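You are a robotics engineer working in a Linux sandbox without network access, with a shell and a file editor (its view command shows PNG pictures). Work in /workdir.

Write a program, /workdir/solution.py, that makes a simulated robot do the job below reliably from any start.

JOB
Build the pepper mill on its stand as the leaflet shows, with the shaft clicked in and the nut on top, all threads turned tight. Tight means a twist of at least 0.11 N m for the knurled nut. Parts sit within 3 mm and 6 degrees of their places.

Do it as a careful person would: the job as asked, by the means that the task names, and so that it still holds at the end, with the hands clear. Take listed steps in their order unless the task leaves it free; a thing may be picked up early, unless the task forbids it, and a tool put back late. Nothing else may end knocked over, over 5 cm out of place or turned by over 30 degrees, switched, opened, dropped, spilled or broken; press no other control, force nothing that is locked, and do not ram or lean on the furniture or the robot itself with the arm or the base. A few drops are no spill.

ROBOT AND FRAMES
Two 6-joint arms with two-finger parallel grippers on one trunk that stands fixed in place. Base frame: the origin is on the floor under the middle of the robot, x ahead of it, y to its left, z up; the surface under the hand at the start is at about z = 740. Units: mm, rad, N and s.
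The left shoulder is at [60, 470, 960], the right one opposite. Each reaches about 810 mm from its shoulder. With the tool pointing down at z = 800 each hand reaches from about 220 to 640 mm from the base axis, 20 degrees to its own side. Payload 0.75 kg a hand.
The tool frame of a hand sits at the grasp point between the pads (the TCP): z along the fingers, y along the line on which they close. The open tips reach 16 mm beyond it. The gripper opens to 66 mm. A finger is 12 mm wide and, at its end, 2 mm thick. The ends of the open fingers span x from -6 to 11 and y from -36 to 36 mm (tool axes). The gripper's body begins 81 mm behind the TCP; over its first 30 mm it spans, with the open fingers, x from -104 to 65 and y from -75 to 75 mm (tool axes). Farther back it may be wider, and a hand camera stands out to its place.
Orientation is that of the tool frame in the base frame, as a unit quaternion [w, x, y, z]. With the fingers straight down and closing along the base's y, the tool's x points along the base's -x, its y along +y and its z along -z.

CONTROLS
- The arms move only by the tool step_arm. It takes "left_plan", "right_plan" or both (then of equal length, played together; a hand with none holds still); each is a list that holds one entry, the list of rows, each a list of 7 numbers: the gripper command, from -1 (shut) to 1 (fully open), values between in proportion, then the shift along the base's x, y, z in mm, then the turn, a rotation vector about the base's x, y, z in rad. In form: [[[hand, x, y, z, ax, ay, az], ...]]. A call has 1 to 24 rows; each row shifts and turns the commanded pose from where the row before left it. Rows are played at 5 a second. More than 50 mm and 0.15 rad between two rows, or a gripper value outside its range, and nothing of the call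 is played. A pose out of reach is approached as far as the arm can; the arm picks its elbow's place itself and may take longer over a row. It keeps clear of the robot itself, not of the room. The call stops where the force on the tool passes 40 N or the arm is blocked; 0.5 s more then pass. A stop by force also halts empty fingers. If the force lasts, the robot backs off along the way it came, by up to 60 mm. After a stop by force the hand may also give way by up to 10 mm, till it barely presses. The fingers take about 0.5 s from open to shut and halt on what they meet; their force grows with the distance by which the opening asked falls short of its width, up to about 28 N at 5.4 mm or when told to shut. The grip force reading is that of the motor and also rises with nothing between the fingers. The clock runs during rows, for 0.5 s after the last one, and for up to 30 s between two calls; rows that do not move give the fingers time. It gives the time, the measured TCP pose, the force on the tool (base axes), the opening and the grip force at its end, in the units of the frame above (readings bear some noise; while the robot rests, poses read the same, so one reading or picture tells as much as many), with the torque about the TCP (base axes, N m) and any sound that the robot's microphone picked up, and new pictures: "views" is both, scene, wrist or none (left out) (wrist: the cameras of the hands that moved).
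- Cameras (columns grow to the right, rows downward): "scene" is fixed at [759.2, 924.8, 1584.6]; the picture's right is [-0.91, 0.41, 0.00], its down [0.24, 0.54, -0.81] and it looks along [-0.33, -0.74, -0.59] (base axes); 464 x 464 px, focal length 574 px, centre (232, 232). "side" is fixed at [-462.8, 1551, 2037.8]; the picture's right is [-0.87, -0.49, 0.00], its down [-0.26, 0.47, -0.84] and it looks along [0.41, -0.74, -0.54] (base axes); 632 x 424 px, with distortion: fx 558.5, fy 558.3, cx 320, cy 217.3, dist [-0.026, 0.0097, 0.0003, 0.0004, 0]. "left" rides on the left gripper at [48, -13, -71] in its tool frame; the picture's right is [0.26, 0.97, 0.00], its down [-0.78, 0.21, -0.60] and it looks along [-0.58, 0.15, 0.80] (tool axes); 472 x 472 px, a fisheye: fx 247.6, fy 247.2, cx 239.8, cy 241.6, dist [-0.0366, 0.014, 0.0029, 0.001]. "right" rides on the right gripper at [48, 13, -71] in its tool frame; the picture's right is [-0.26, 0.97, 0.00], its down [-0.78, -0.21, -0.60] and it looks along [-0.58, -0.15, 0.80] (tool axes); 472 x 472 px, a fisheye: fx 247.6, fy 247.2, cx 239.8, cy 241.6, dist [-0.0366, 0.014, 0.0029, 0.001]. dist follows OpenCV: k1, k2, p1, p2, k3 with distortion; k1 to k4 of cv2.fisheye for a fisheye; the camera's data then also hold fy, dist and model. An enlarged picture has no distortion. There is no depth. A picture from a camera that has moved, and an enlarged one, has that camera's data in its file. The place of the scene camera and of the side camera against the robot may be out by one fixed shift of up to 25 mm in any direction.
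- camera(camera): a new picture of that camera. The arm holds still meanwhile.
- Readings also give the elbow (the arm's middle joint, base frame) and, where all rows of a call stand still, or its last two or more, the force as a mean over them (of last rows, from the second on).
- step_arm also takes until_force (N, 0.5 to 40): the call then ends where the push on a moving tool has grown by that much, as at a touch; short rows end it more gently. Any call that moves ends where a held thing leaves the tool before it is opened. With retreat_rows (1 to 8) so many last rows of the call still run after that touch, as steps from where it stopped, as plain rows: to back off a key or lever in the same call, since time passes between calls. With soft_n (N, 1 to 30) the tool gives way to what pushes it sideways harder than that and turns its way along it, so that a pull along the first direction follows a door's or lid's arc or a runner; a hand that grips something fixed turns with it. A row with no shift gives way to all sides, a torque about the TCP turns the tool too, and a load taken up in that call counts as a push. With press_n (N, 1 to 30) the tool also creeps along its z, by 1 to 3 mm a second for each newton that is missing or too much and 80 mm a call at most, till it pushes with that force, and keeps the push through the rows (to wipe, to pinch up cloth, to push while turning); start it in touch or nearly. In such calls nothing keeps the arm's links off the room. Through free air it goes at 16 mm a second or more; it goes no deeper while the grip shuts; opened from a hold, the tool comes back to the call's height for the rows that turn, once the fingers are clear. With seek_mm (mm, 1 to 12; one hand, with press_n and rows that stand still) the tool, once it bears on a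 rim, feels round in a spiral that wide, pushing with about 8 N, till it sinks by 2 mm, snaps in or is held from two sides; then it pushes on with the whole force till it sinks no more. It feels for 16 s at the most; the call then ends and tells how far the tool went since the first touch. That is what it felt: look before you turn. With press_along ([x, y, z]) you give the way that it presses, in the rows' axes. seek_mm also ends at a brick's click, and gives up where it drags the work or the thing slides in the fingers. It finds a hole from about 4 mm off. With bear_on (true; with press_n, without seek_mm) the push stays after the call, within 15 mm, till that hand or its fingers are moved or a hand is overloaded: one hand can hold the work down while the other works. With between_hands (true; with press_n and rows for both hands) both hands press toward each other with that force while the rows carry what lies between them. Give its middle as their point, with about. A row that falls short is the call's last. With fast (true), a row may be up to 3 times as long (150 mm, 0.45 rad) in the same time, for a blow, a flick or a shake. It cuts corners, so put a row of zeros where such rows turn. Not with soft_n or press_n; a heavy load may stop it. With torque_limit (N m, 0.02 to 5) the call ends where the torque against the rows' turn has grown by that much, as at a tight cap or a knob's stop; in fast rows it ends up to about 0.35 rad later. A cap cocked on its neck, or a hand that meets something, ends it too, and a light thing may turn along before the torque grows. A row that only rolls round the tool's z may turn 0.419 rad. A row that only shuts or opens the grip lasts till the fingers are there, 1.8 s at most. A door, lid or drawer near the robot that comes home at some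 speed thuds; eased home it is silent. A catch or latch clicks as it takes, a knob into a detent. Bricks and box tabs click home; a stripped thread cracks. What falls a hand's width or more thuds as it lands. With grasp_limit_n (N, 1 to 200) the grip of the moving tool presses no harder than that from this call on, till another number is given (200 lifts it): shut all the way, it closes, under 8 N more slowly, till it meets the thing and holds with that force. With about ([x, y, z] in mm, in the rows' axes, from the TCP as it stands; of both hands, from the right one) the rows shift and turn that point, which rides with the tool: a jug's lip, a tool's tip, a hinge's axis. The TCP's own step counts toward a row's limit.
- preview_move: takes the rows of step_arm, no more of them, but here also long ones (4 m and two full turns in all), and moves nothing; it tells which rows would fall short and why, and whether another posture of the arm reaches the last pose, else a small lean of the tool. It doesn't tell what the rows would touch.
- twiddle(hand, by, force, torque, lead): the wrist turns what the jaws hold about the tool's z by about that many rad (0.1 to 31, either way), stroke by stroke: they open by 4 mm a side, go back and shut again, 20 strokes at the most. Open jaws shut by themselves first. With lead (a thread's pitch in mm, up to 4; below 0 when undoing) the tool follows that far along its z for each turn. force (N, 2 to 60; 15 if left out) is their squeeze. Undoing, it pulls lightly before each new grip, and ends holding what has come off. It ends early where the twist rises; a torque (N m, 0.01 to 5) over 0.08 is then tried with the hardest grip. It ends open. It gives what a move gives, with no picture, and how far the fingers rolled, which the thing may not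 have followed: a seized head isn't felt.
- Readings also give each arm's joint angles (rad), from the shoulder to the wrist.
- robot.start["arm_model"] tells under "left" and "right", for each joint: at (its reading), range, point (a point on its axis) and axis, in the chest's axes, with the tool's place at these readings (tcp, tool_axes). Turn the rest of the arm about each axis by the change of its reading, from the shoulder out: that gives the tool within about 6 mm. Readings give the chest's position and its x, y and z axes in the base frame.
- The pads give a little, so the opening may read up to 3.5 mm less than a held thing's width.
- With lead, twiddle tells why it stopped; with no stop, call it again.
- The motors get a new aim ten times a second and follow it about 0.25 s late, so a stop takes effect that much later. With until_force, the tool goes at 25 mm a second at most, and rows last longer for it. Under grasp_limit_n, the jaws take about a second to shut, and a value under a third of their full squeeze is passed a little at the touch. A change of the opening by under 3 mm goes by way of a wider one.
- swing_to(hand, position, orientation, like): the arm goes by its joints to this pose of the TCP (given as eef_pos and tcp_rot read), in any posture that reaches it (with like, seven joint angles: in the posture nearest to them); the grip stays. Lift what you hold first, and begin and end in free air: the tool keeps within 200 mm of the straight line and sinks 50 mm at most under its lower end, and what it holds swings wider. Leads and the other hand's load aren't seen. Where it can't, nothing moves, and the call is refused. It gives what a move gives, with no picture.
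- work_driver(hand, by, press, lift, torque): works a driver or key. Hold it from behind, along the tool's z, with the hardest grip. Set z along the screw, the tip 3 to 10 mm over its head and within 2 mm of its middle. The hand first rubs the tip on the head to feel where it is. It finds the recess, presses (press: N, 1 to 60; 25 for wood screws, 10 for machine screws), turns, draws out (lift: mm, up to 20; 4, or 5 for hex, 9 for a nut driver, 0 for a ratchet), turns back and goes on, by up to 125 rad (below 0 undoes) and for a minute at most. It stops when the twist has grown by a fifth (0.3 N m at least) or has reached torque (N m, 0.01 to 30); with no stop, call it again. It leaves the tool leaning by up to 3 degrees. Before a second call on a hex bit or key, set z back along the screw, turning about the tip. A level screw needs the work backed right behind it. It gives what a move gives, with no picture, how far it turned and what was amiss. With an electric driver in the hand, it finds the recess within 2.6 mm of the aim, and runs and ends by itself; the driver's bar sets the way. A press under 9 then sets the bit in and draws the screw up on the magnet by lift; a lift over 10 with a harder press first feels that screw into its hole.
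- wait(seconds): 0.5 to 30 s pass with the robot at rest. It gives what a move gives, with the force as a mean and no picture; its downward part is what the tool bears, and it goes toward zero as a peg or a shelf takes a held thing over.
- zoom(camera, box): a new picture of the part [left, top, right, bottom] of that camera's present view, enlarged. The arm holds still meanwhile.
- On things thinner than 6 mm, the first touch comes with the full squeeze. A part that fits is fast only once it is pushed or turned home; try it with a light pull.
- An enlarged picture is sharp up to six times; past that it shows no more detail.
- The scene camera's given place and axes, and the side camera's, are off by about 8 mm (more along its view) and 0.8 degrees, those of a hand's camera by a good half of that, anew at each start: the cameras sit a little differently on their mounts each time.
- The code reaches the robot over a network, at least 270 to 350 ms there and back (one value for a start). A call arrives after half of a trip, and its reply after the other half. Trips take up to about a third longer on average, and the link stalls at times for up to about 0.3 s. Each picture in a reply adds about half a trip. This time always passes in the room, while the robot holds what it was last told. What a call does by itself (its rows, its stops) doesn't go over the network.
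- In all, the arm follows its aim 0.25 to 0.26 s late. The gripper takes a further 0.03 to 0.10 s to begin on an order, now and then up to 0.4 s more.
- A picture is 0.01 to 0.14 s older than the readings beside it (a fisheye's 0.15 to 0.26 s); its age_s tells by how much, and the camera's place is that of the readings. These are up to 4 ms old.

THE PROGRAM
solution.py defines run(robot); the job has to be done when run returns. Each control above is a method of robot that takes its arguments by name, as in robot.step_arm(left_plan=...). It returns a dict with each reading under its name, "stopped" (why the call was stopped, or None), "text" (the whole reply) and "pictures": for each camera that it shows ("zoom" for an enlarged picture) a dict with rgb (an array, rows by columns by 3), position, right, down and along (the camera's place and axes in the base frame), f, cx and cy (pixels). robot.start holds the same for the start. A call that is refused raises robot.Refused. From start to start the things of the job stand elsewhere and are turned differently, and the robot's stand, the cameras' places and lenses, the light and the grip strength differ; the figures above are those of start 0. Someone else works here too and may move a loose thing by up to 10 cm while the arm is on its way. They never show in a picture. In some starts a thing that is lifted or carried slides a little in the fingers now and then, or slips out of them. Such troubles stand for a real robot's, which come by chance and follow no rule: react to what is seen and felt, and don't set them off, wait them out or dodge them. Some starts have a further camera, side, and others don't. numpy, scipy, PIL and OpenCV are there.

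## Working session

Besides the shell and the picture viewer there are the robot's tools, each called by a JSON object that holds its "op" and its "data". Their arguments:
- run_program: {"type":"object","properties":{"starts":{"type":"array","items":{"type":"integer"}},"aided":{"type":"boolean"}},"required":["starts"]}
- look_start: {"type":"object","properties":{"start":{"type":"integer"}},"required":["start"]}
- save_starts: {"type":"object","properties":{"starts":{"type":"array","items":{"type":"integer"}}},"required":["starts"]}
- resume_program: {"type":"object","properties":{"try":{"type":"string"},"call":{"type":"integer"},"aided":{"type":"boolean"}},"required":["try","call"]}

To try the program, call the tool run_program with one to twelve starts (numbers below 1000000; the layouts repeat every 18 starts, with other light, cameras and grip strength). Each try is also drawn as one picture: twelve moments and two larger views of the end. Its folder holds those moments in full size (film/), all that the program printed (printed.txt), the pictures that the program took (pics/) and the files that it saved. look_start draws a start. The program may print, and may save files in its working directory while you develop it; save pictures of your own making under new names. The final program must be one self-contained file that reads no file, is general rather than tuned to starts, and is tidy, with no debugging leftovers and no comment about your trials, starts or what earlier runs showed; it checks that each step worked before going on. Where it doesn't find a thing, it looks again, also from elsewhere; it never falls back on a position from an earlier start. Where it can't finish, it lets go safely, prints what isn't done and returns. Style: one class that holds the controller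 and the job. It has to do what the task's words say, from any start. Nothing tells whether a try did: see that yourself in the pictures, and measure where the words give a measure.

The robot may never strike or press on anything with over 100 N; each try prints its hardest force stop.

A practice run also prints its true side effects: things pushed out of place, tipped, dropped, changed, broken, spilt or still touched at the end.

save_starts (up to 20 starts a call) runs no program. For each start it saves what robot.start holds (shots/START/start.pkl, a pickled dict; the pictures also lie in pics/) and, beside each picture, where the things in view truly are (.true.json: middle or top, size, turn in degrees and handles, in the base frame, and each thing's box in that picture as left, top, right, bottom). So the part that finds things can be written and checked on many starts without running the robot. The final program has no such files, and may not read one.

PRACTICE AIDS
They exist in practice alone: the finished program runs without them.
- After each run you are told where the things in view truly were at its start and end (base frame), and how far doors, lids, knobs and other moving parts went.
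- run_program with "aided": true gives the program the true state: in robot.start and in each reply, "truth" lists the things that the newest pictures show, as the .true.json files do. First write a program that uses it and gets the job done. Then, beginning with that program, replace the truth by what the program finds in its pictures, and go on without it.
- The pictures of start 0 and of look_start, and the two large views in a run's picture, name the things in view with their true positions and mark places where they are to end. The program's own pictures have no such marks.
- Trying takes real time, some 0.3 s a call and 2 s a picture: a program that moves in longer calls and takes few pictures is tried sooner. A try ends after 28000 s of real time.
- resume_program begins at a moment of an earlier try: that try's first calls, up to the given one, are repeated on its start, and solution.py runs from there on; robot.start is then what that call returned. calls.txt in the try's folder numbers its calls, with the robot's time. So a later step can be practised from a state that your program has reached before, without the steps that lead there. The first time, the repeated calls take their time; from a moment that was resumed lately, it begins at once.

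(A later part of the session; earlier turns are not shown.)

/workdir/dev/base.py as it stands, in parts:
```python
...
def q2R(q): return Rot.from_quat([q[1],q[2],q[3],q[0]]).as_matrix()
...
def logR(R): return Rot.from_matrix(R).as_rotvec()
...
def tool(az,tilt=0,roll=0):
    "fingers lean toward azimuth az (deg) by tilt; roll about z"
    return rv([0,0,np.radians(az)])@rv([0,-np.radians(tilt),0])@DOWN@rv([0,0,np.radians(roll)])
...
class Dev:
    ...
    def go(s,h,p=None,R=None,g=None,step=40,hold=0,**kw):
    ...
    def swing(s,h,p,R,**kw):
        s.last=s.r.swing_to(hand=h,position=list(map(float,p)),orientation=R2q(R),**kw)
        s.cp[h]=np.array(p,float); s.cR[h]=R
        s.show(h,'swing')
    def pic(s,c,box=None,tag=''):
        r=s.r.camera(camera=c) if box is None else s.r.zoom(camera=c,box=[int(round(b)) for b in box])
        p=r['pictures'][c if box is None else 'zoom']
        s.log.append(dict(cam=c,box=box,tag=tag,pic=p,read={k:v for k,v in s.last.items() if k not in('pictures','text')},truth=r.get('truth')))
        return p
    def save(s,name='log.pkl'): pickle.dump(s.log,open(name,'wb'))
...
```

View /workdir/v/b.png

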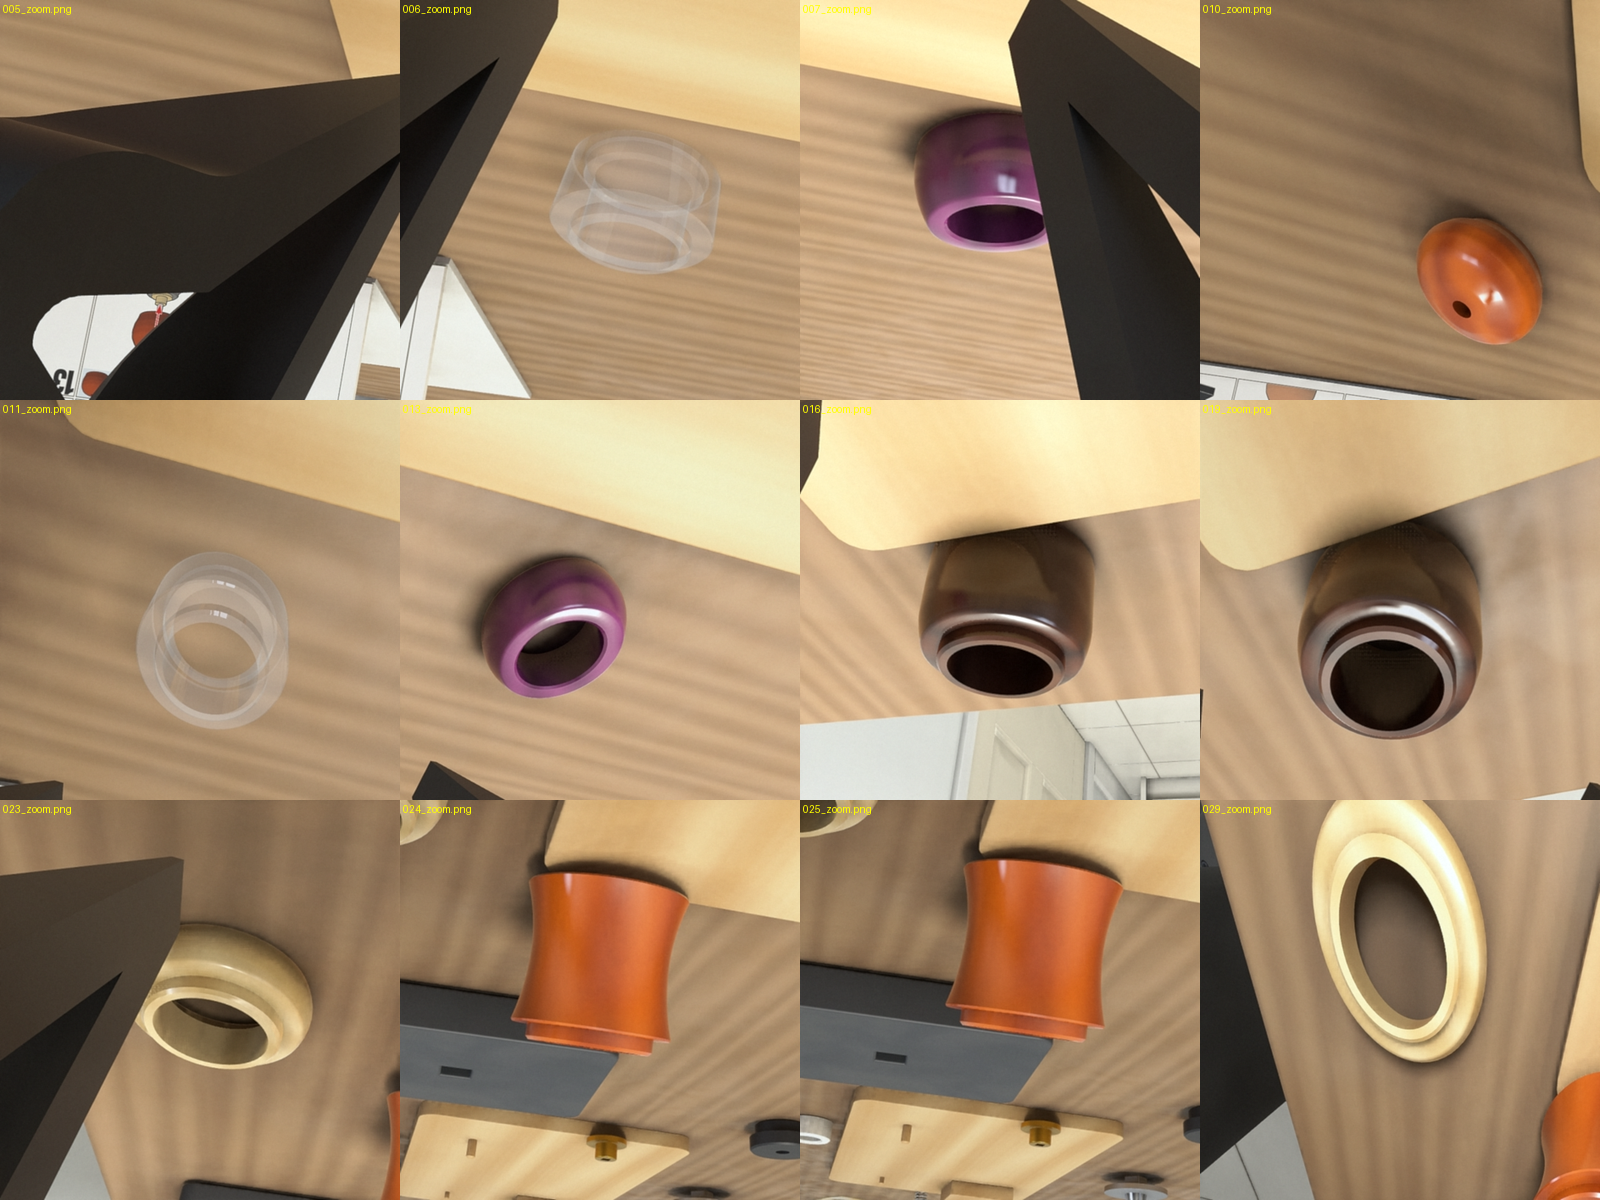

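View /workdir/v/a.png

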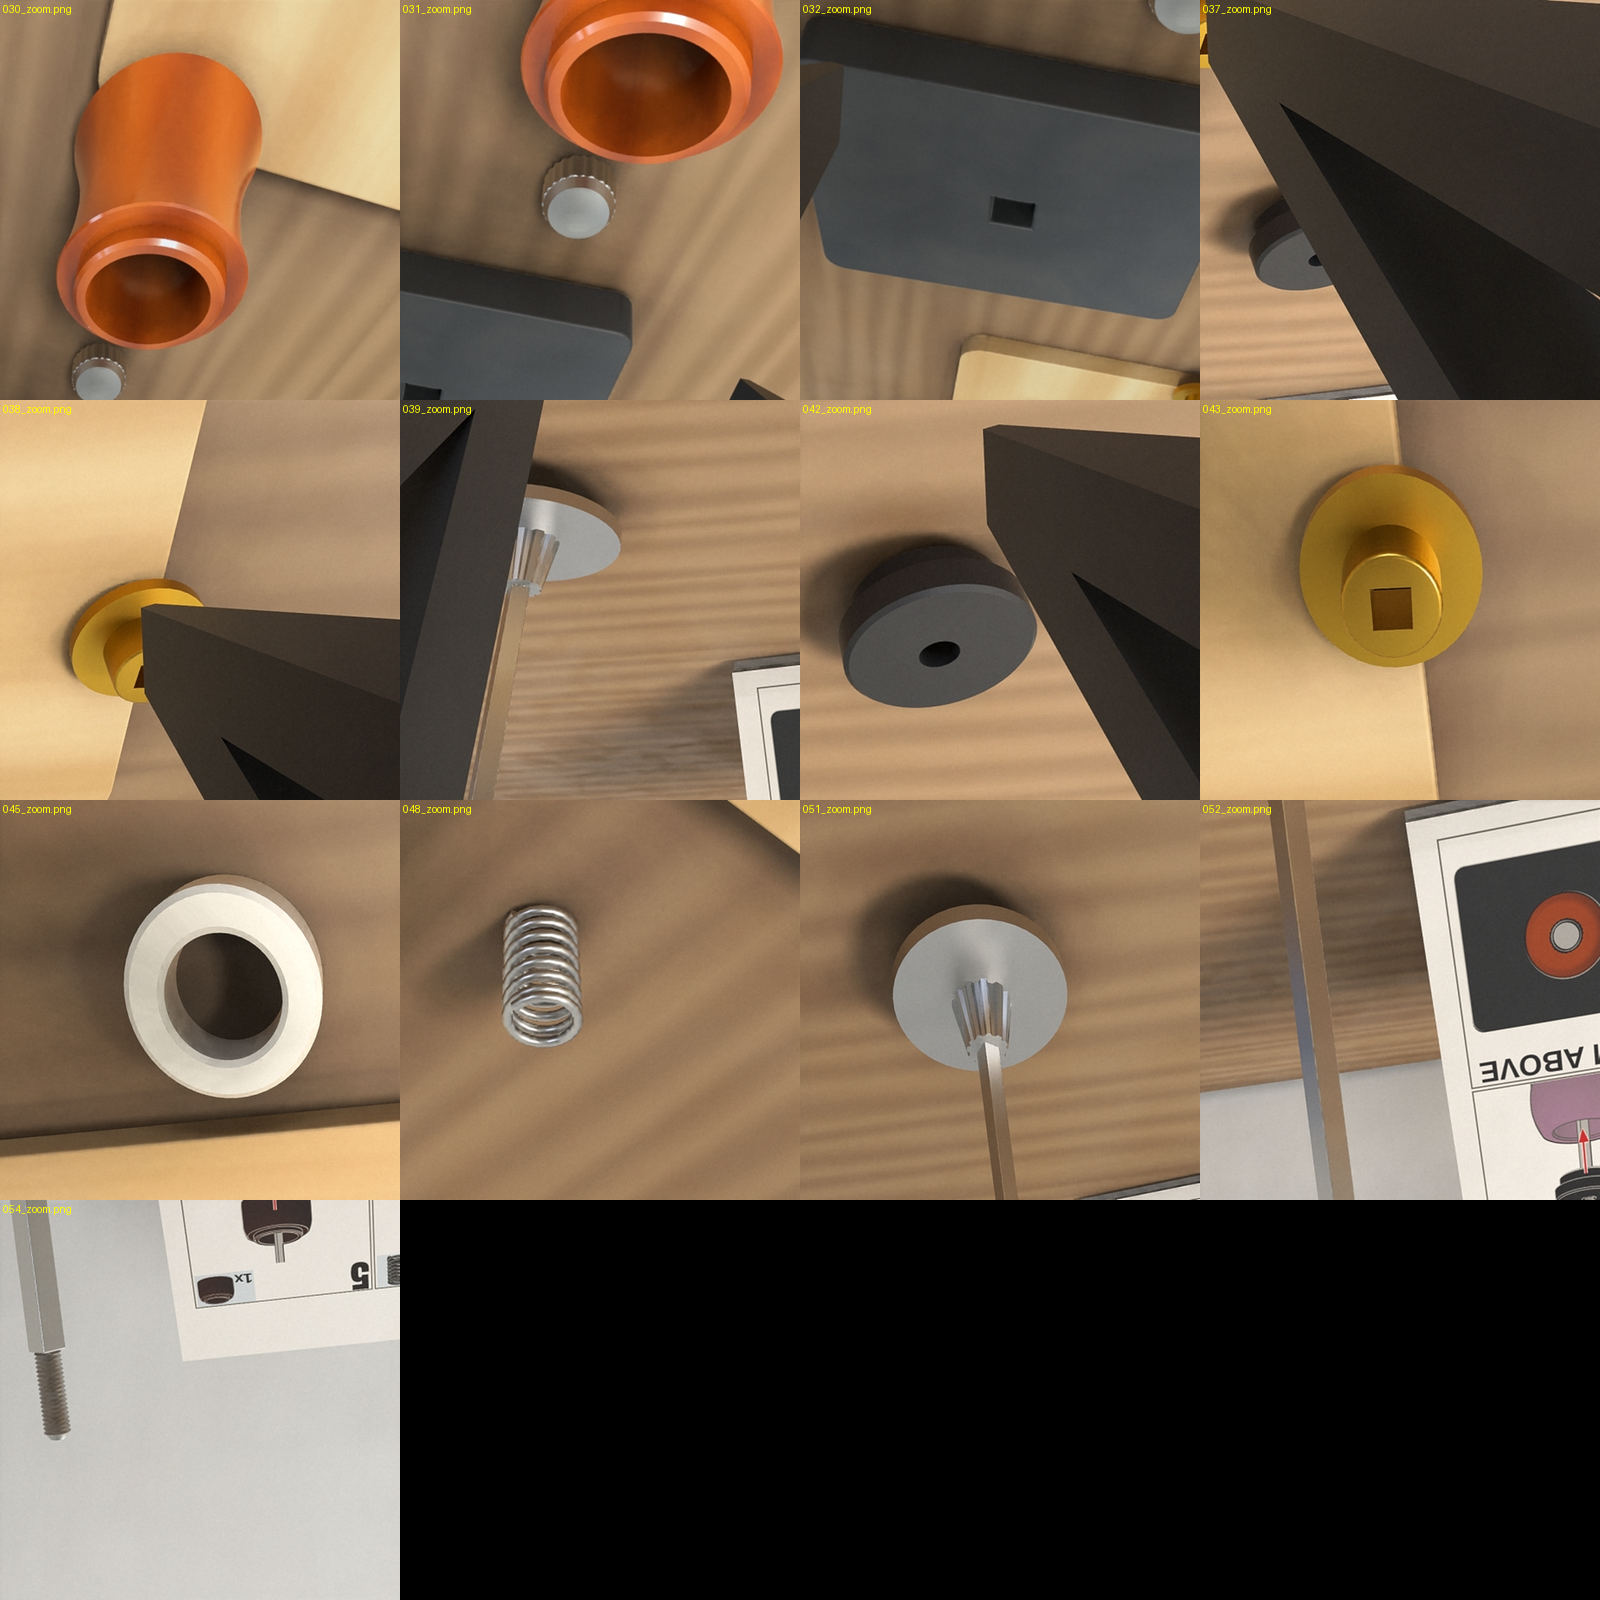

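```bash
cd /workdir; cat > dev/kin.py <<'EOF'
import numpy as np
from base import *
SG={'left':-1,'right':1}
SH={'left':np.array([60,470,960.]),'right':np.array([60,-470,960.])}
UP=np.array([59.55,0,300]); FORE=300.; HAND=199.7
LO=np.array([-3.054,-1.815,0.035,-3.054,-1.8326,-3.054]); HI=np.array([3.054,1.2217,3.1067,3.054,2.199,3.054])
def Rz(a): c,s=np.cos(a),np.sin(a); return np.array([[c,-s,0],[s,c,0],[0,0,1.]])
def Ry(a): c,s=np.cos(a),np.sin(a); return np.array([[c,0,s],[0,1.,0],[-s,0,c]])
def chain(h,q):
    s=SG[h]; R0=Rz(s*q[0]); R1=R0@Ry(q[1]); e=SH[h]+R1@UP; R2=R1@Ry(q[2]); w=e+R2[:,2]*FORE
    R3=R2@Rz(s*q[3]); R4=R3@Ry(q[4]); R=R4@Rz(s*q[5]); p=w+R[:,2]*HAND
    P=np.array([SH[h],SH[h],e,w,w,w]); A=np.array([[0,0,s],R0[:,1],R1[:,1],s*R2[:,2],R3[:,1],s*R[:,2]])
    return p,R,P,A
def fk(h,q): return chain(h,q)[:2]
def jac(h,q):
    p,R,P,A=chain(h,q); return np.vstack([np.cross(A,p-P).T,A.T])
def wrap(a): return (a+np.pi)%(2*np.pi)-np.pi
def ik(h,p,R):
    s=SG[h]; w=p-R[:,2]*HAND-SH[h]; r=np.hypot(w[0],w[1]); d=np.linalg.norm(w); L=np.linalg.norm(UP); b=np.arctan2(UP[0],UP[2])
    c=(d*d-L*L-FORE**2)/(2*L*FORE)
    if abs(c)>1: return []
    e=np.arccos(c); a=np.arctan2(r,w[2])-np.arctan2(FORE*np.sin(e),L+FORE*np.cos(e))
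    q0=np.arctan2(w[1],w[0]); M=(Rz(q0)@Ry(a+e)).T@R
    q4=np.arccos(np.clip(M[2,2],-1,1)); q3=np.arctan2(M[1,2],M[0,2]); q5=np.arctan2(M[2,1],-M[2,0])
    return [np.array([s*q0,a-b,e+b,s*wrap(q3+k),q4*f,s*wrap(q5+k)]) for k,f in((0,1),(np.pi,-1))]
def joints(r,h): return np.delete(np.array(r[h+'_joint angles']),2)
def ok(q,m=0.1): return np.all(q>LO+m) and np.all(q<HI-m)
EOF
cat > solution.py <<'EOF'
import sys; sys.path.insert(0,'/workdir/dev')
from kin import *
def run(robot):
    t0=time.time()
    d=Dev(robot); rng=np.random.default_rng(1); moves=[]
    for h,o in(('right','left'),('left','right')):
        s=SG[h]
        d.swing(o,[300,s*480,1080],tool(0,0))
        n=0
        while n<30:
            p=np.array([rng.uniform(330,560),-s*rng.uniform(-50,400),rng.uniform(1020,1090)])
            top=rng.random()<0.6
            R=tool(s*rng.uniform(-40,110),rng.uniform(20,55),180) if top else tool(s*rng.uniform(-40,110),rng.uniform(-20,30),0)
            qs=[q for q in ik(h,p,R) if ok(q,0.25) and abs(q[4])>0.3 and q[2]>0.6]
            if not qs: continue
            q=qs[rng.integers(len(qs))]
            try: d.swing(h,p,R,like=list(map(float,np.insert(q,2,0))))
            except robot.Refused as e: print('refused',e); continue
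            moves.append((h,d.cp[h],d.cR[h],dict(d.last),'swing'))
            d.pic(h,tag='swing'); d.log[-1]['cmd']=(d.cp[h],d.cR[h]); n+=1
            if n%3==0:
                for k in range(2):
                    q=q+rng.choice([-1,1],6)*0.06; p,R=fk(h,q)
                    d.go(h,p,R,hold=2); moves.append((h,d.cp[h],d.cR[h],dict(d.last),'go'))
                    d.pic(h,tag='go'); d.log[-1]['cmd']=(d.cp[h],d.cR[h])
    d.save(); pickle.dump(moves,open('moves.pkl','wb'))
    print('real',time.time()-t0)
EOF
python3 - <<'EOF'
import sys; sys.path.insert(0,'/workdir/dev')
from kin import *
L=pickle.load(open('runs/004_start9/log.pkl','rb'))
for e in L[::3]:
    r=e['read']; h=e['cam']; q=joints(r,h); p,R=fk(h,q)
    print(h,np.round(p-r[h+'_eef_pos'],1),np.round(np.degrees(logR(R@q2R(r[h+'_tcp_rot']).T)),2),np.round(min(ik(h,p,R),key=lambda a:np.abs(a-q).sum())-q,4),r['chest position'],r['chest axes'][0])
EOF
```

```text
left [-0.1 -0.2  0.2] [-0.04  0.02 -0.08] [ 0.  0.  0. -0. -0.  0.] [0.0, 0.1, 960.1] [1.0, 0.0, 0.0]
left [-0.2 -0.7  0.7] [-0.05  0.02 -0.08] [ 0.  0.  0. -0.  0. -0.] [0.0, 0.1, 960.1] [1.0, 0.0, 0.0]
left [-0.3 -0.2  0.4] [-0.05  0.07 -0.11] [ 0. -0.  0.  0.  0. -0.] [0.0, 0.1, 960.1] [1.0, 0.0, 0.0]
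left [-0.4  0.2  0.2] [ 0.07  0.02 -0.08] [ 0. -0.  0.  0.  0. -0.] [0.0, 0.1, 960.1] [1.0, 0.0, 0.0]
left [-0.1 -0.1  0.3] [-0.   -0.05 -0.05] [ 0.  0.  0.  0. -0. -0.] [0.0, 0.1, 960.1] [1.0, 0.0, 0.0]
right [-0.   0.2 -0.4] [-0.03  0.11  0.17] [-0.  0. -0.  0.  0. -0.] [0.0, 0.1, 960.1] [1.0, 0.0, 0.0]
right [ 0.   0.3 -0.1] [0.08 0.03 0.03] [ 0.  0. -0. -0.  0.  0.] [0.0, 0.1, 960.1] [1.0, 0.0, 0.0]
right [ 0.3 -0.   0.1] [0.13 0.01 0.03] [ 0.  0.  0. -0. -0.  0.] [0.0, 0.1, 960.1] [1.0, 0.0, 0.0]
right [-0.5  0.1  0. ] [ 0.01  0.09 -0.03] [ 0. -0. -0.  0.  0. -0.] [0.0, 0.1, 960.1] [1.0, 0.0, 0.0]
```

{"op": "run_program", "data": {"starts": [9,5], "aided": true}}

```text
start 9: the program ran to its end; ended at 312 s after 202 calls; force stops 0; side effects: none; picture: runs/005_start9/film.png
truly, at the start (base frame, mm): mill stand middle [356.0, -65.0, 751.0], turned -178.0 degrees; grinding ring middle [317.0, -310.0, 747.0], turned 126.0 degrees; mill spring middle [427.0, -538.0, 751.0], turned 179.0 degrees; mill foot middle [501.0, 439.0, 760.0], turned -165.0 degrees; mill band middle [306.0, 141.0, 749.0], turned 5.0 degrees; mill waist middle [389.0, 98.0, 772.0], turned 144.0 degrees; mill window middle [594.0, 165.0, 754.0], turned 160.0 degrees; mill shoulder middle [589.0, 299.0, 755.0], turned 78.0 degrees; guide bush middle [563.0, -151.0, 748.0], turned -64.0 degrees; drive plate middle [465.0, -201.0, 756.0], turned 174.0 degrees; mill head middle [593.0, 56.0, 763.0], turned -134.0 degrees; mill shaft middle [587.0, -365.0, 850.0], turned -128.0 degrees; knurled nut middle [392.0, 30.0, 749.0], turned -152.0 degrees; mill body board middle [455.0, 260.0, 745.0], turned -90.0 degrees; mill works board middle [430.0, -347.0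, 751.0], turned -92.0 degrees
truly, at the end (base frame, mm): mill stand middle [356.0, -65.0, 751.0], turned -178.0 degrees; grinding ring middle [317.0, -310.0, 747.0], turned 126.0 degrees; mill spring middle [427.0, -538.0, 751.0], turned 179.0 degrees; mill foot middle [501.0, 439.0, 760.0], turned -165.0 degrees; mill band middle [306.0, 141.0, 749.0], turned 5.0 degrees; mill waist middle [389.0, 98.0, 772.0], turned 144.0 degrees; mill window middle [594.0, 165.0, 754.0], turned 160.0 degrees; mill shoulder middle [589.0, 299.0, 755.0], turned 78.0 degrees; guide bush middle [563.0, -151.0, 748.0], turned -64.0 degrees; drive plate middle [465.0, -201.0, 756.0], turned 174.0 degrees; mill head middle [593.0, 56.0, 763.0], turned -134.0 degrees; mill shaft middle [587.0, -365.0, 850.0], turned -128.0 degrees; knurled nut middle [392.0, 30.0, 749.0], turned -152.0 degrees; mill works board middle [430.0, -347.0, 751.0], turned -92.0 degrees; mill body board middle [455.0, 260.0, 745.0], turned -90.0 degrees; checked napkin middle [411.0, -732.0, 755.0], its own corners [[436.0, -699.0, 741.0], [472.0, -825.0, 741.0], [437.0, -689.0, 749.0], [352.0, -637.0, 741.0]], 31% lying open
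.1 -0. ] F [-8.0, 0.1, -3.9] o 66.0 0.0  
go left t 249.2 p [518.8, 413.9, 1070.5] dp [-3.3 -0.5 -8.3] dR [ 0.2  1.3 -0.4] F [-8.6, -0.1, -3.3] o 66.0 0.1  
swing left t 251.4 p [443.6, 139.7, 1059.0] dp [-1.1  3.5 -9.1] dR [ 1.  1. -0.] F [-7.7, 5.4, -1.9] o 66.0 0.0  
swing left t 255.6 p [518.9, 369.4, 1076.8] dp [-1.2 -1.5 -6.3] dR [0.1 0.6 0.1] F [-8.9, 0.4, -4.5] o 66.0 0.2  
swing left t 260.1 p [465.3, 302.8, 1041.9] dp [  3.1  -2.  -13.2] dR [ 1.2  1.3 -0.1] F [8.8, -6.8, -0.6] o 66.0 0.1  
go left t 262.1 p [472.2, 261.5, 1053.1] dp [-2.1  2.  -6.5] dR [0.3 0.8 0.4] F [-7.1, 6.3, -1.6] o 66.0 0.0  
go left t 264.2 p [480.9, 299.6, 1022.0] dp [-0.3 -3.3 -0.1] dR [-0.4  0.2 -0.2] F [0.9, -0.9, 2.8] o 66.0 0.1  
swing left t 268.7 p [430.3, 341.1, 1032.1] dp [  0.4  -0.8 -14.8] dR [ 0.1  2.2 -0.1] F [-0.8, -1.7, -5.3] o 66.0 0.0  
swing left t 272.1 p [527.1, 361.4, 1057.3] dp [-2.1 -0.3 -6.9] dR [0.3 1.3 0.1] F [-11.9, 1.3, -4.3] o 66.0 0.0  
swing left t 276.1 p [394.9, 393.4, 1040.5] dp [ 2.4 -0.6 -6.8] dR [ 0.5  0.9 -0.2] F [8.4, -2.2, 0.4] o 66.0 0.1  
go left t 278.2 p [390.3, 359.3, 1077.6] dp [ -1.    2.2 -13.1] dR [0.9 1.8 0.4] F [1.0, -1.0, -5.3] o 66.0 0.0  
go left t 280.3 p [395.7, 391.1, 1124.8] dp [  0.3  -1.2 -12.4] dR [0.7 1.7 0. ] F [1.9, -0.8, -3.8] o 66.0 0.1  
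swing left t 284.9 p [336.6, 297.7, 1081.6] dp [-1.5  1.1 -4.9] dR [-0.2  0.5  0.2] F [-4.6, 6.0, -4.7] o 66.0 0.0  
swing left t 287.6 p [478.6, 116.3, 1051.0] dp [-0.8  0.5 -8.4] dR [ 1.   0.4 -0.2] F [-13.7, 7.5, -6.8] o 66.0 0.0  
swing left t 290.2 p [547.2, 214.6, 1029.6] dp [  2.1  -0.8 -25.6] dR [1.3 2.4 0.7] F [12.8, -10.8, 2.8] o 66.0 0.1  
go left t 292.3 p [545.2, 184.4, 1089.0] dp [  3.8  -0.5 -31.3] dR [1.8 3.  0.4] F [1.2, -0.4, -4.1] o 66.0 0.1  
go left t 294.2 p [550.6, 204.3, 1102.3] dp [  3.3  -3.7 -25.6] dR [ 1.9  2.1 -0.2] F [12.6, -11.6, 5.1] o 66.0 0.0  
swing left t 299.0 p [397.0, 222.6, 1065.6] dp [  1.3  -1.6 -12.9] dR [ 1.3  1.5 -0.4] F [8.4, -5.0, 4.0] o 66.0 0.0  
swing left t 304.3 p [447.3, 306.1, 1079.1] dp [ -0.7   0.1 -10.8] dR [0.5 1.5 0.3] F [-0.9, 1.0, -2.5] o 66.0 0.0  
swing left t 307.1 p [417.5, 4.6, 1047.6] dp [ 2.   1.9 -9.1] dR [1.  0.2 0.3] F [-12.6, 13.6, -6.9] o 66.0 0.1  
go left t 309.2 p [460.9, 21.8, 1082.0] dp [  2.9  -5.2 -33.3] dR [ 2.3  2.6 -0.3] F [6.6, -6.6, 0.4] o 66.0 0.0  
go left t 311.3 p [495.4, 56.1, 1103.2] dp [  5.9  -6.3 -27.6] dR [ 1.9  2.  -0.3] F [17.3, -13.8, 9.3] o 66.0 0.1  
real 385.86961936950684

start 5: the program ran to its end; ended at 319 s after 202 calls; force stops 0; side effects: none; picture: runs/005_start5/film.png
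truly, at the start (base frame, mm): mill stand middle [552.0, 4.0, 751.0], turned -12.0 degrees; grinding ring middle [503.0, -308.0, 757.0], turned -70.0 degrees; mill spring middle [414.0, -404.0, 761.0], turned 177.0 degrees; mill foot middle [592.0, 325.0, 760.0], turned 67.0 degrees; mill band middle [529.0, 506.0, 759.0], turned 17.0 degrees; mill waist middle [332.0, 85.0, 765.0], turned -47.0 degrees; mill window middle [464.0, 342.0, 764.0], turned 126.0 degrees; mill shoulder middle [323.0, 342.0, 755.0], turned 61.0 degrees; guide bush middle [315.0, -131.0, 748.0], turned 53.0 degrees; drive plate middle [286.0, -208.0, 746.0], turned -5.0 degrees; mill head middle [320.0, 247.0, 763.0], turned 48.0 degrees; mill shaft middle [483.0, -544.0, 755.0], turned -179.0 degrees; knurled nut middle [428.0, -162.0, 759.0], turned 16.0 degrees; mill body board middle [469.0, 360.0, 745.0], turned -88.0 degrees; mill works board middle [455.0, -260.0, 751.0], turned -90.0 degrees
truly, at the end (base frame, mm): mill stand middle [552.0, 4.0, 751.0], turned -12.0 degrees; grinding ring middle [503.0, -308.0, 757.0], turned -70.0 degrees; mill spring middle [414.0, -404.0, 761.0], turned 177.0 degrees; mill foot middle [592.0, 325.0, 760.0], turned 67.0 degrees; mill band middle [529.0, 506.0, 759.0], turned 17.0 degrees; mill waist middle [332.0, 85.0, 765.0], turned -47.0 degrees; mill window middle [464.0, 342.0, 764.0], turned 126.0 degrees; mill shoulder middle [323.0, 342.0, 755.0], turned 61.0 degrees; guide bush middle [315.0, -131.0, 748.0], turned 53.0 degrees; drive plate middle [286.0, -208.0, 746.0], turned -5.0 degrees; mill head middle [320.0, 247.0, 763.0], turned 48.0 degrees; mill shaft middle [483.0, -544.0, 755.0], turned -179.0 degrees; knurled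 nut middle [428.0, -162.0, 759.0], turned 16.0 degrees; checked napkin middle [415.0, -633.0, 754.0], its own corners [[449.0, -603.0, 741.0], [471.0, -727.0, 741.0], [439.0, -585.0, 750.0], [351.0, -538.0, 741.0]], 31% lying open; pepper mill leaflet middle [803.0, 44.0, 873.0], turned -74.0 degrees; mill works board middle [455.0, -260.0, 751.0], turned -90.0 degrees
1.4 0.1] F [-9.2, 0.0, -4.2] o 66.1 0.0  
go left t 255.4 p [518.9, 412.3, 1069.8] dp [-3.2 -2.1 -9. ] dR [ 0.3  1.4 -0.6] F [-9.9, 1.2, -3.9] o 66.1 0.0  
swing left t 257.7 p [443.4, 140.0, 1059.8] dp [-1.3  3.8 -8.3] dR [1.  0.8 0.2] F [-8.6, 7.1, -3.4] o 66.1 0.1  
swing left t 261.9 p [518.5, 369.6, 1076.4] dp [-1.6 -1.3 -6.7] dR [ 0.2  0.9 -0. ] F [-13.0, 1.3, -6.4] o 66.1 0.2  
swing left t 266.5 p [465.7, 302.5, 1041.5] dp [  3.5  -2.3 -13.6] dR [ 1.1  1.4 -0.1] F [9.0, -7.5, 0.5] o 66.1 0.0  
go left t 268.7 p [472.3, 262.7, 1052.5] dp [-2.   3.2 -7.1] dR [0.4 1.1 0.6] F [-8.1, 7.8, -2.4] o 66.1 0.0  
go left t 270.9 p [480.2, 300.7, 1020.5] dp [-1.  -2.2 -1.6] dR [-0.5  0.4 -0.1] F [0.3, -0.5, 3.8] o 66.1 0.1  
swing left t 275.4 p [430.3, 340.9, 1033.0] dp [  0.4  -1.  -13.9] dR [0.1 1.9 0. ] F [0.5, -0.8, -4.9] o 66.1 0.1  
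swing left t 278.9 p [526.0, 361.3, 1057.1] dp [-3.2 -0.4 -7.1] dR [ 0.2  1.3 -0.1] F [-12.6, 0.6, -4.0] o 66.1 0.1  
swing left t 282.9 p [395.1, 393.0, 1040.8] dp [ 2.6 -1.  -6.5] dR [0.5 1.2 0.1] F [8.6, -4.4, 1.5] o 66.1 0.1  
go left t 285.1 p [391.3, 358.7, 1077.1] dp [ -0.    1.6 -13.6] dR [1.4 1.8 0.2] F [2.0, 0.1, -6.1] o 66.1 0.1  
go left t 287.3 p [396.6, 389.7, 1124.7] dp [  1.2  -2.6 -12.5] dR [ 0.9  1.7 -0.1] F [2.2, -1.4, -4.2] o 66.1 0.0  
swing left t 292.1 p [336.1, 298.1, 1080.6] dp [-2.   1.5 -5.9] dR [-0.1  0.6  0.3] F [-3.6, 6.2, -5.6] o 66.1 0.0  
swing left t 294.7 p [478.1, 117.2, 1051.4] dp [-1.3  1.4 -8. ] dR [ 0.8  0.5 -0.4] F [-15.8, 9.1, -6.6] o 66.1 0.1  
swing left t 297.3 p [547.7, 214.3, 1030.4] dp [  2.6  -1.1 -24.8] dR [1.2 2.4 0.7] F [15.7, -11.9, 3.4] o 66.1 0.2  
go left t 299.4 p [543.9, 181.5, 1090.1] dp [  2.5  -3.4 -30.2] dR [2.4 3.  0.2] F [-0.4, 0.9, -4.9] o 66.1 0.2  
go left t 301.4 p [551.1, 202.3, 1104.6] dp [  3.8  -5.7 -23.3] dR [ 1.8  2.3 -0. ] F [12.9, -12.0, 5.4] o 66.1 0.0  
swing left t 306.3 p [398.5, 222.4, 1066.0] dp [  2.8  -1.8 -12.5] dR [ 1.4  1.5 -0.3] F [9.6, -5.5, 2.4] o 66.1 0.0  
swing left t 311.7 p [447.0, 306.9, 1077.7] dp [ -1.    0.9 -12.2] dR [0.6 1.6 0.3] F [-3.7, 3.7, -6.5] o 66.1 0.1  
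swing left t 314.5 p [417.0, 5.4, 1047.6] dp [ 1.5  2.7 -9.1] dR [1.2 0.4 0. ] F [-14.4, 14.6, -7.9] o 66.1 0.0  
go left t 316.6 p [459.9, 22.3, 1081.1] dp [  1.9  -4.7 -34.2] dR [ 2.7  2.9 -0.1] F [-1.1, 0.6, -5.8] o 66.1 0.1  
go left t 318.8 p [493.0, 56.7, 1103.4] dp [  3.5  -5.7 -27.4] dR [ 1.8  2.1 -0.4] F [18.0, -15.4, 9.1] o 66.1 0.0  
real 398.4759874343872
```

```bash
cd /workdir; ls runs; tail -n1 runs/00[56]*/printed.txt; grep -h refused runs/00[56]*/printed.txt | head
```

```text
002_start13
003_start9
004_start9
005_start5
005_start9
==> runs/005_start5/printed.txt <==
real 398.4759874343872

==> runs/005_start9/printed.txt <==
real 385.86961936950684
```

```bash
cd /workdir; cat > dev/fric.py <<'EOF'
import sys; sys.path.insert(0,'/workdir/dev')
from kin import *
np.set_printoptions(precision=3,suppress=True,linewidth=200)
def grav(h,q):
    "moment arms per joint of unit weights at elbow, wrist, hand point, and hand's x offset"
    p,R,P,A=chain(h,q); out=[]
    for pt,last in((P[2],2),(P[3],3),(P[3]+R[:,2]*100,6),(P[3]+R[:,2]*100-R[:,0]*100,6)):
        t=np.einsum('ij,ij->i',A,np.cross(pt-P,[0,0,-1.])); t[last:]=0; out.append(t/100)
    out[3]=out[3]-out[2]
    return np.array(out).T
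if __name__=='__main__':
  for run in sys.argv[1:]:
    M=pickle.load(open(run+'/moves.pkl','rb'))
    for h in('right','left'):
        E=[];D=[];G=[];K=[];prev=None
        for hh,p,R,r,kind in M:
            if hh!=h: continue
            q=joints(r,h); qc=min(ik(h,p,R),key=lambda a:np.abs(a-q).sum())
            if prev is not None: E.append(q-qc); D.append(np.sign(q-prev)*(np.abs(q-prev)>0.003)); G.append(grav(h,q)); K.append(kind)
            prev=q
        E,D,G=map(np.array,(E,D,G)); go=np.array(K)=='go'
        print(run,h)
        for j in range(6):
            cols=[[],[0,1,2],[1,2],[2,3],[2,3],[3]][j]
            X=np.column_stack([np.ones(len(E)),D[:,j]]+[G[:,j,c] for c in cols])
            c=np.linalg.lstsq(X,E[:,j]*1000,rcond=None)[0]; res=E[:,j]*1000-X@c
            print(j,c,'rms go %.1f swing %.1f'%(res[go].std(),res[~go].std()))
EOF
python3 dev/fric.py runs/005_start9 runs/005_start5
```

```text
runs/005_start9 right
0 [ 0.124 -2.455] rms go 2.1 swing 2.1
1 [-21.317 -16.814  -0.094  10.481  -0.919] rms go 5.4 swing 9.8
2 [ 61.989  -5.233 -11.952  -6.311] rms go 7.8 swing 5.4
3 [ 0.931 -3.331  9.993  2.8  ] rms go 2.1 swing 2.3
4 [-0.316 -3.99  11.443  4.053] rms go 5.4 swing 4.0
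5 [-0.881 -2.312  6.929] rms go 4.0 swing 4.0
runs/005_start9 left
0 [-0.484 -2.764] rms go 2.4 swing 1.4
1 [ 68.706 -16.057  27.004 -19.802   0.498] rms go 5.4 swing 3.7
2 [-89.417  -5.34   24.584   7.085] rms go 9.5 swing 3.4
3 [-0.348 -2.793  8.592  1.913] rms go 3.1 swing 2.1
4 [-0.079 -4.237  3.614  4.045] rms go 5.2 swing 3.7
5 [-0.541 -3.696  0.71 ] rms go 4.0 swing 2.7
runs/005_start5 right
0 [ 0.05  -1.973] rms go 1.5 swing 2.0
1 [-13.171 -18.484   1.727  10.112  -2.819] rms go 4.6 swing 12.4
2 [-0.712 -6.362  6.04  -2.817] rms go 3.9 swing 5.0
3 [ 0.667 -2.422  7.061  2.352] rms go 1.7 swing 3.4
4 [-0.419 -4.292  7.353  3.118] rms go 2.9 swing 4.5
5 [-1.073 -3.71   2.022] rms go 2.6 swing 4.8
runs/005_start5 left
0 [ 0.05  -2.737] rms go 2.5 swing 1.7
1 [ 50.01  -16.964  20.805 -20.711   6.981] rms go 3.7 swing 4.8
2 [11.949 -8.258  4.69  -5.958] rms go 3.9 swing 2.8
3 [-0.707 -3.085  9.62   1.386] rms go 2.9 swing 3.0
4 [-0.249 -4.798  5.31  -0.903] rms go 3.5 swing 3.0
5 [-1.172 -2.986 -0.043] rms go 3.4 swing 3.2
```

```bash
cd /workdir; python3 - <<'EOF'
import sys; sys.path.insert(0,'/workdir/dev')
from fric import *
M=pickle.load(open('runs/005_start5/moves.pkl','rb'))
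prev=None
for h,p,R,r,kind in M[:50]:
    q=joints(r,h); qc=min(ik(h,p,R),key=lambda a:np.abs(a-q).sum())
    F=np.r_[r[h+'_force'],np.array(r[h+'_torque'])*1000]; tau=jac(h,q).T@F/1000
    if prev is not None: print(kind[0],np.round(q,2),''.join('+' if x>0 else '-' for x in q-prev),np.round((q-qc)*1000).astype(int),np.round(tau,2),np.round(grav(h,q)[1:3,2],1).tolist())
    prev=q
EOF
```

```text
s [ 0.47  0.42  1.16 -2.62 -1.13 -0.92] ++---- [ 1  5 15  2  2  1] [ 1.66  1.08  4.02 -0.25 -2.84  0.06] [5.2, 3.4]
s [ 0.77  0.58  0.85 -0.19  1.3  -2.71] ++-++- [ 5  8  8 -5  1  9] [-0.09  2.26  4.97  0.33  3.8   0.04] [5.5, 3.4]
g [ 0.71  0.63  0.79 -0.25  1.36 -2.78] -+--+- [ 2  4 12  3 -1  3] [-1.09  2.66  5.22  0.15  4.07  0.04] [5.6, 3.3]
g [ 0.65  0.61  0.74 -0.3   1.41 -2.72] ----++ [ 1 45 22  4 -7 -1] [ 0.27  3.11  1.19  0.38 -0.55 -0.02] [5.5, 3.3]
s [ 0.32  0.54  1.07 -2.48 -1.53 -1.53] --+--+ [ 1 46  3  3  7 -3] [-1.63  0.52 -3.45  0.48  3.84 -0.04] [5.1, 3.0]
s [ 0.8   0.24  1.3  -0.26  1.83 -0.94] +-++++ [-1 41 -1 -4 -2 -2] [ 0.25  0.44 -2.63 -0.3  -2.49  0.02] [4.1, 2.8]
s [ 0.62  0.44  1.1   0.13  1.53 -0.92] -+-+-+ [ 3  6  9 -6 13 -3] [ 0.81  1.57  4.51 -0.    3.37 -0.02] [4.9, 3.1]
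g [ 0.68  0.42  1.04  0.19  1.58 -0.85] +--+++ [ 0 43 11 -5  2  1] [-0.14  2.41  1.49 -0.33 -0.14 -0.03] [4.8, 3.1]
g [ 0.74  0.44  1.09  0.25  1.52 -0.91] ++++-- [ 0  0  0 -5  2  5] [ 0.2  -1.95 -1.5   0.25 -0.13  0.06] [4.9, 3.1]
s [0.28 0.41 1.09 0.42 1.48 2.01] --++-+ [ 3 43  2 -5  1 -6] [-1.58 -1.03 -4.64  0.23 -3.52 -0.02] [4.9, 3.1]
s [ 0.64  0.03  1.69 -0.6   0.98 -2.14] +-+--- [-2 36  0  5  2  1] [ 0.77  0.99 -2.12 -0.19 -1.91  0.02] [4.1, 3.4]
s [-0.06  0.38  1.29  0.6   1.58  1.41] -+-+++ [  1   0  18  -4  -5 -12] [ 1.73  0.88  3.61 -0.58  2.29 -0.01] [4.6, 2.9]
g [0.   0.44 1.33 0.54 1.53 1.48] +++--+ [-1  1 -2  0  4 -4] [-0.08 -1.9  -1.32  0.49  0.19 -0.05] [4.6, 2.8]
g [-0.06  0.49  1.4   0.6   1.46  1.53] -+++-+ [ 3 -3  8 -4  0 -5] [-0.33 -1.92 -1.55  0.39  0.02 -0.04] [4.6, 2.7]
s [0.16 0.06 1.7  0.74 1.35 1.59] +-++-+ [-3 36 -3 -7  4  1] [-1.71  0.2  -2.97  0.35 -2.03  0.01] [3.8, 3.0]
s [0.63 0.37 1.18 0.09 1.7  0.71] ++--+- [-5 -1 21  6 -9  8] [ 0.4   1.14  4.18  0.03  2.65 -0.03] [4.5, 2.9]
s [0.94 0.57 0.71 0.02 1.88 1.31] ++--++ [-3  4 14  2 -3 -7] [ 0.19  1.94  4.14  0.06  3.28 -0.06] [5.0, 2.9]
g [ 1.    0.55  0.65 -0.04  1.95  1.37] +---++ [-1 45 12  2  0 -5] [-0.04  2.86  1.56  0.04 -0.23 -0.03] [4.9, 2.8]
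g [ 0.95  0.49  0.7  -0.09  2.    1.43] --+-++ [ 1 45 -1  5 -4 -2] [ 0.44 -1.41 -4.61  0.06 -4.45 -0.04] [4.7, 2.7]
s [ 0.92  0.22  1.44  2.66 -1.27  1.17] --++-- [-3  2 11  1  2 -7] [-1.02  0.44  3.09  0.21 -1.99 -0.04] [4.4, 3.2]
s [ 0.77  0.34  1.17  0.18  1.36 -0.57] -+--+- [ 3  5 11 -1  1  8] [0.96 1.49 4.29 0.07 2.79 0.02] [4.8, 3.3]
s [0.74 0.46 1.12 0.33 1.16 2.44] -+-+-+ [ 3  5  8 -1 10 -6] [ 1.16  0.79  3.43 -0.12  2.81 -0.01] [5.3, 3.4]
g [0.79 0.52 1.18 0.39 1.2  2.39] +++++- [-2  3  2 -3 -4  3] [ 0.48 -1.22 -0.49  0.21 -0.01 -0.01] [5.2, 3.2]
g [0.74 0.58 1.13 0.33 1.26 2.33] -+--+- [ 1  2 18  1 -5  4] [1.58 1.39 4.3  0.03 2.94 0.08] [5.3, 3.1]
s [ 0.49  0.31  1.34 -2.33 -1.43 -1.48] --+--- [ 3 41  9  1  0  4] [ 0.25  2.04  1.37 -0.47  0.21  0.04] [4.6, 3.1]
s [ 0.92  0.68  0.75 -0.66  1.69 -1.67] ++-++- [ -2   3  24   1 -14   0] [-2.05  1.53  3.64  0.33  3.35 -0.01] [5.3, 3.0]
s [ 0.89  0.71  0.72 -0.78  1.28 -2.04] -+---- [ 4 11  3  9 14  2] [-1.93  0.66  2.73  0.33  3.29  0.05] [5.8, 3.4]
g [ 0.83  0.7   0.78 -0.84  1.21 -1.98] --+--+ [ 3 54 -3  9  8 -4] [ 3.76 -0.6  -4.02 -0.26 -4.58 -0.01] [5.8, 3.4]
g [ 0.77  0.63  0.73 -0.78  1.15 -1.92] ---+-+ [ 2 51 13  2  5 -4] [ 0.17  3.44  1.93  0.56  0.3  -0.09] [5.7, 3.5]
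s [ 0.5   0.64  0.74 -0.04  1.79  1.11] -+++++ [ 3 38  4  0  3 -5] [ 0.45  3.01  2.55  0.17  0.8  -0.02] [5.2, 2.9]
s [ 0.38  0.03  1.83 -2.55 -0.81 -1.  ] --+--- [ 2  0  2 -1  4  4] [ 0.06 -1.04 -0.54  0.18  0.13  0.03] [4.1, 3.4]
s [ 1.1   0.41  1.24 -0.29  0.94 -2.64] ++-++- [-3  1 20 -6 -9  6] [-0.98  0.83  3.79  0.04  2.53 -0.02] [5.3, 3.5]
g [ 1.05  0.47  1.28 -0.34  1.   -2.7 ] -++-+- [ 3  2  6  5 -4 -1] [-0.04 -0.92 -0.04  0.04  0.14  0.01] [5.2, 3.3]
g [ 1.1   0.45  1.34 -0.28  1.06 -2.76] +-+++- [-3 45  3  3 -3  0] [ 0.37  0.78 -2.08 -0.12 -2.08 -0.01] [5.1, 3.2]
s [ 0.86  0.46  1.12  0.03  1.43 -0.16] -+-+++ [ 2 38 17 -1 -5 -8] [ 0.06  2.54  1.98 -0.06  0.26 -0.02] [5.0, 3.1]
s [ 0.96  0.08  1.54 -0.22  1.28 -2.45] +-+--- [-2 39 -3  2  5  5] [ 0.56 -0.53 -3.97 -0.12 -2.52  0.04] [4.1, 3.2]
s [ 0.83  0.26  1.37 -2.73 -1.15 -0.9 ] -+---+ [ 1  5 11  3  0 -7] [ 1.16  1.28  4.12 -0.28 -2.5  -0.  ] [4.7, 3.3]
g [ 0.88  0.24  1.42 -2.67 -1.1  -0.94] +-+++- [-7 44 -4 -1 -9  4] [-1.1   0.45 -3.3   0.15  2.54 -0.04] [4.7, 3.4]
g [ 0.83  0.18  1.48 -2.61 -1.03 -0.9 ] --++++ [ 3 39  3 -4 -1 -7] [-1.39  0.13 -3.72  0.2   2.61 -0.08] [4.5, 3.4]
s [ 0.78  0.49  1.06 -2.68 -1.2  -0.89] -+---+ [ 3 -1 22  2  7 -4] [ 1.37  1.27  4.11 -0.29 -3.04 -0.01] [5.3, 3.4]
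s [ 0.38  0.28  1.45  0.39  1.22 -1.08] --+++- [  2  40   2 -10  -1   0] [-0.11  1.25 -0.81 -0.03 -1.37 -0.04] [4.6, 3.2]
s [ 0.79  0.25  1.67 -0.99  1.19 -1.45] +-+--- [-2 42 -3  9  2  6] [ 1.71  1.44 -2.46 -0.42 -2.56  0.07] [4.3, 3.0]
g [ 0.85  0.27  1.74 -1.06  1.13 -1.4 ] +++--+ [-3  1  5  4 -1 -2] [-0.48 -1.34 -0.78 -0.4   0.43  0.02] [4.3, 2.9]
g [ 0.91  0.25  1.68 -1.    1.07 -1.34] +--+-+ [-4 42 11  3  2 -4] [-0.41  2.84  2.    0.67 -0.1  -0.02] [4.4, 3.1]
s [ 0.49 -0.04  1.95  0.66  0.43  2.32] --++-+ [  1  35   0   9   4 -19] [-0.44  1.04 -2.54  0.13 -1.27 -0.08] [4.1, 3.6]
s [ 0.18 -0.17  2.09  0.61  0.7   2.19] --+-+- [  4  30   5   9 -12  -6] [-0.76  0.71 -2.78  0.32 -2.    0.02] [3.4, 3.4]
s [ 0.41 -0.11  1.74 -0.32  1.3  -2.14] ++--+- [-1  0 16  1 -4  6] [-0.87  0.84  3.28  0.24  1.61  0.06] [3.5, 3.2]
g [ 0.36 -0.06  1.69 -0.26  1.25 -2.09] -+-+-+ [ 3 -4 20 -1  0 -4] [-0.63  0.77  3.65  0.05  2.38 -0.06] [3.7, 3.3]
g [ 0.41 -0.08  1.62 -0.31  1.19 -2.15] +----- [-3 32 12  6  8 -5] [-0.2   1.95  1.61  0.28  0.33  0.09] [3.7, 3.4]
```

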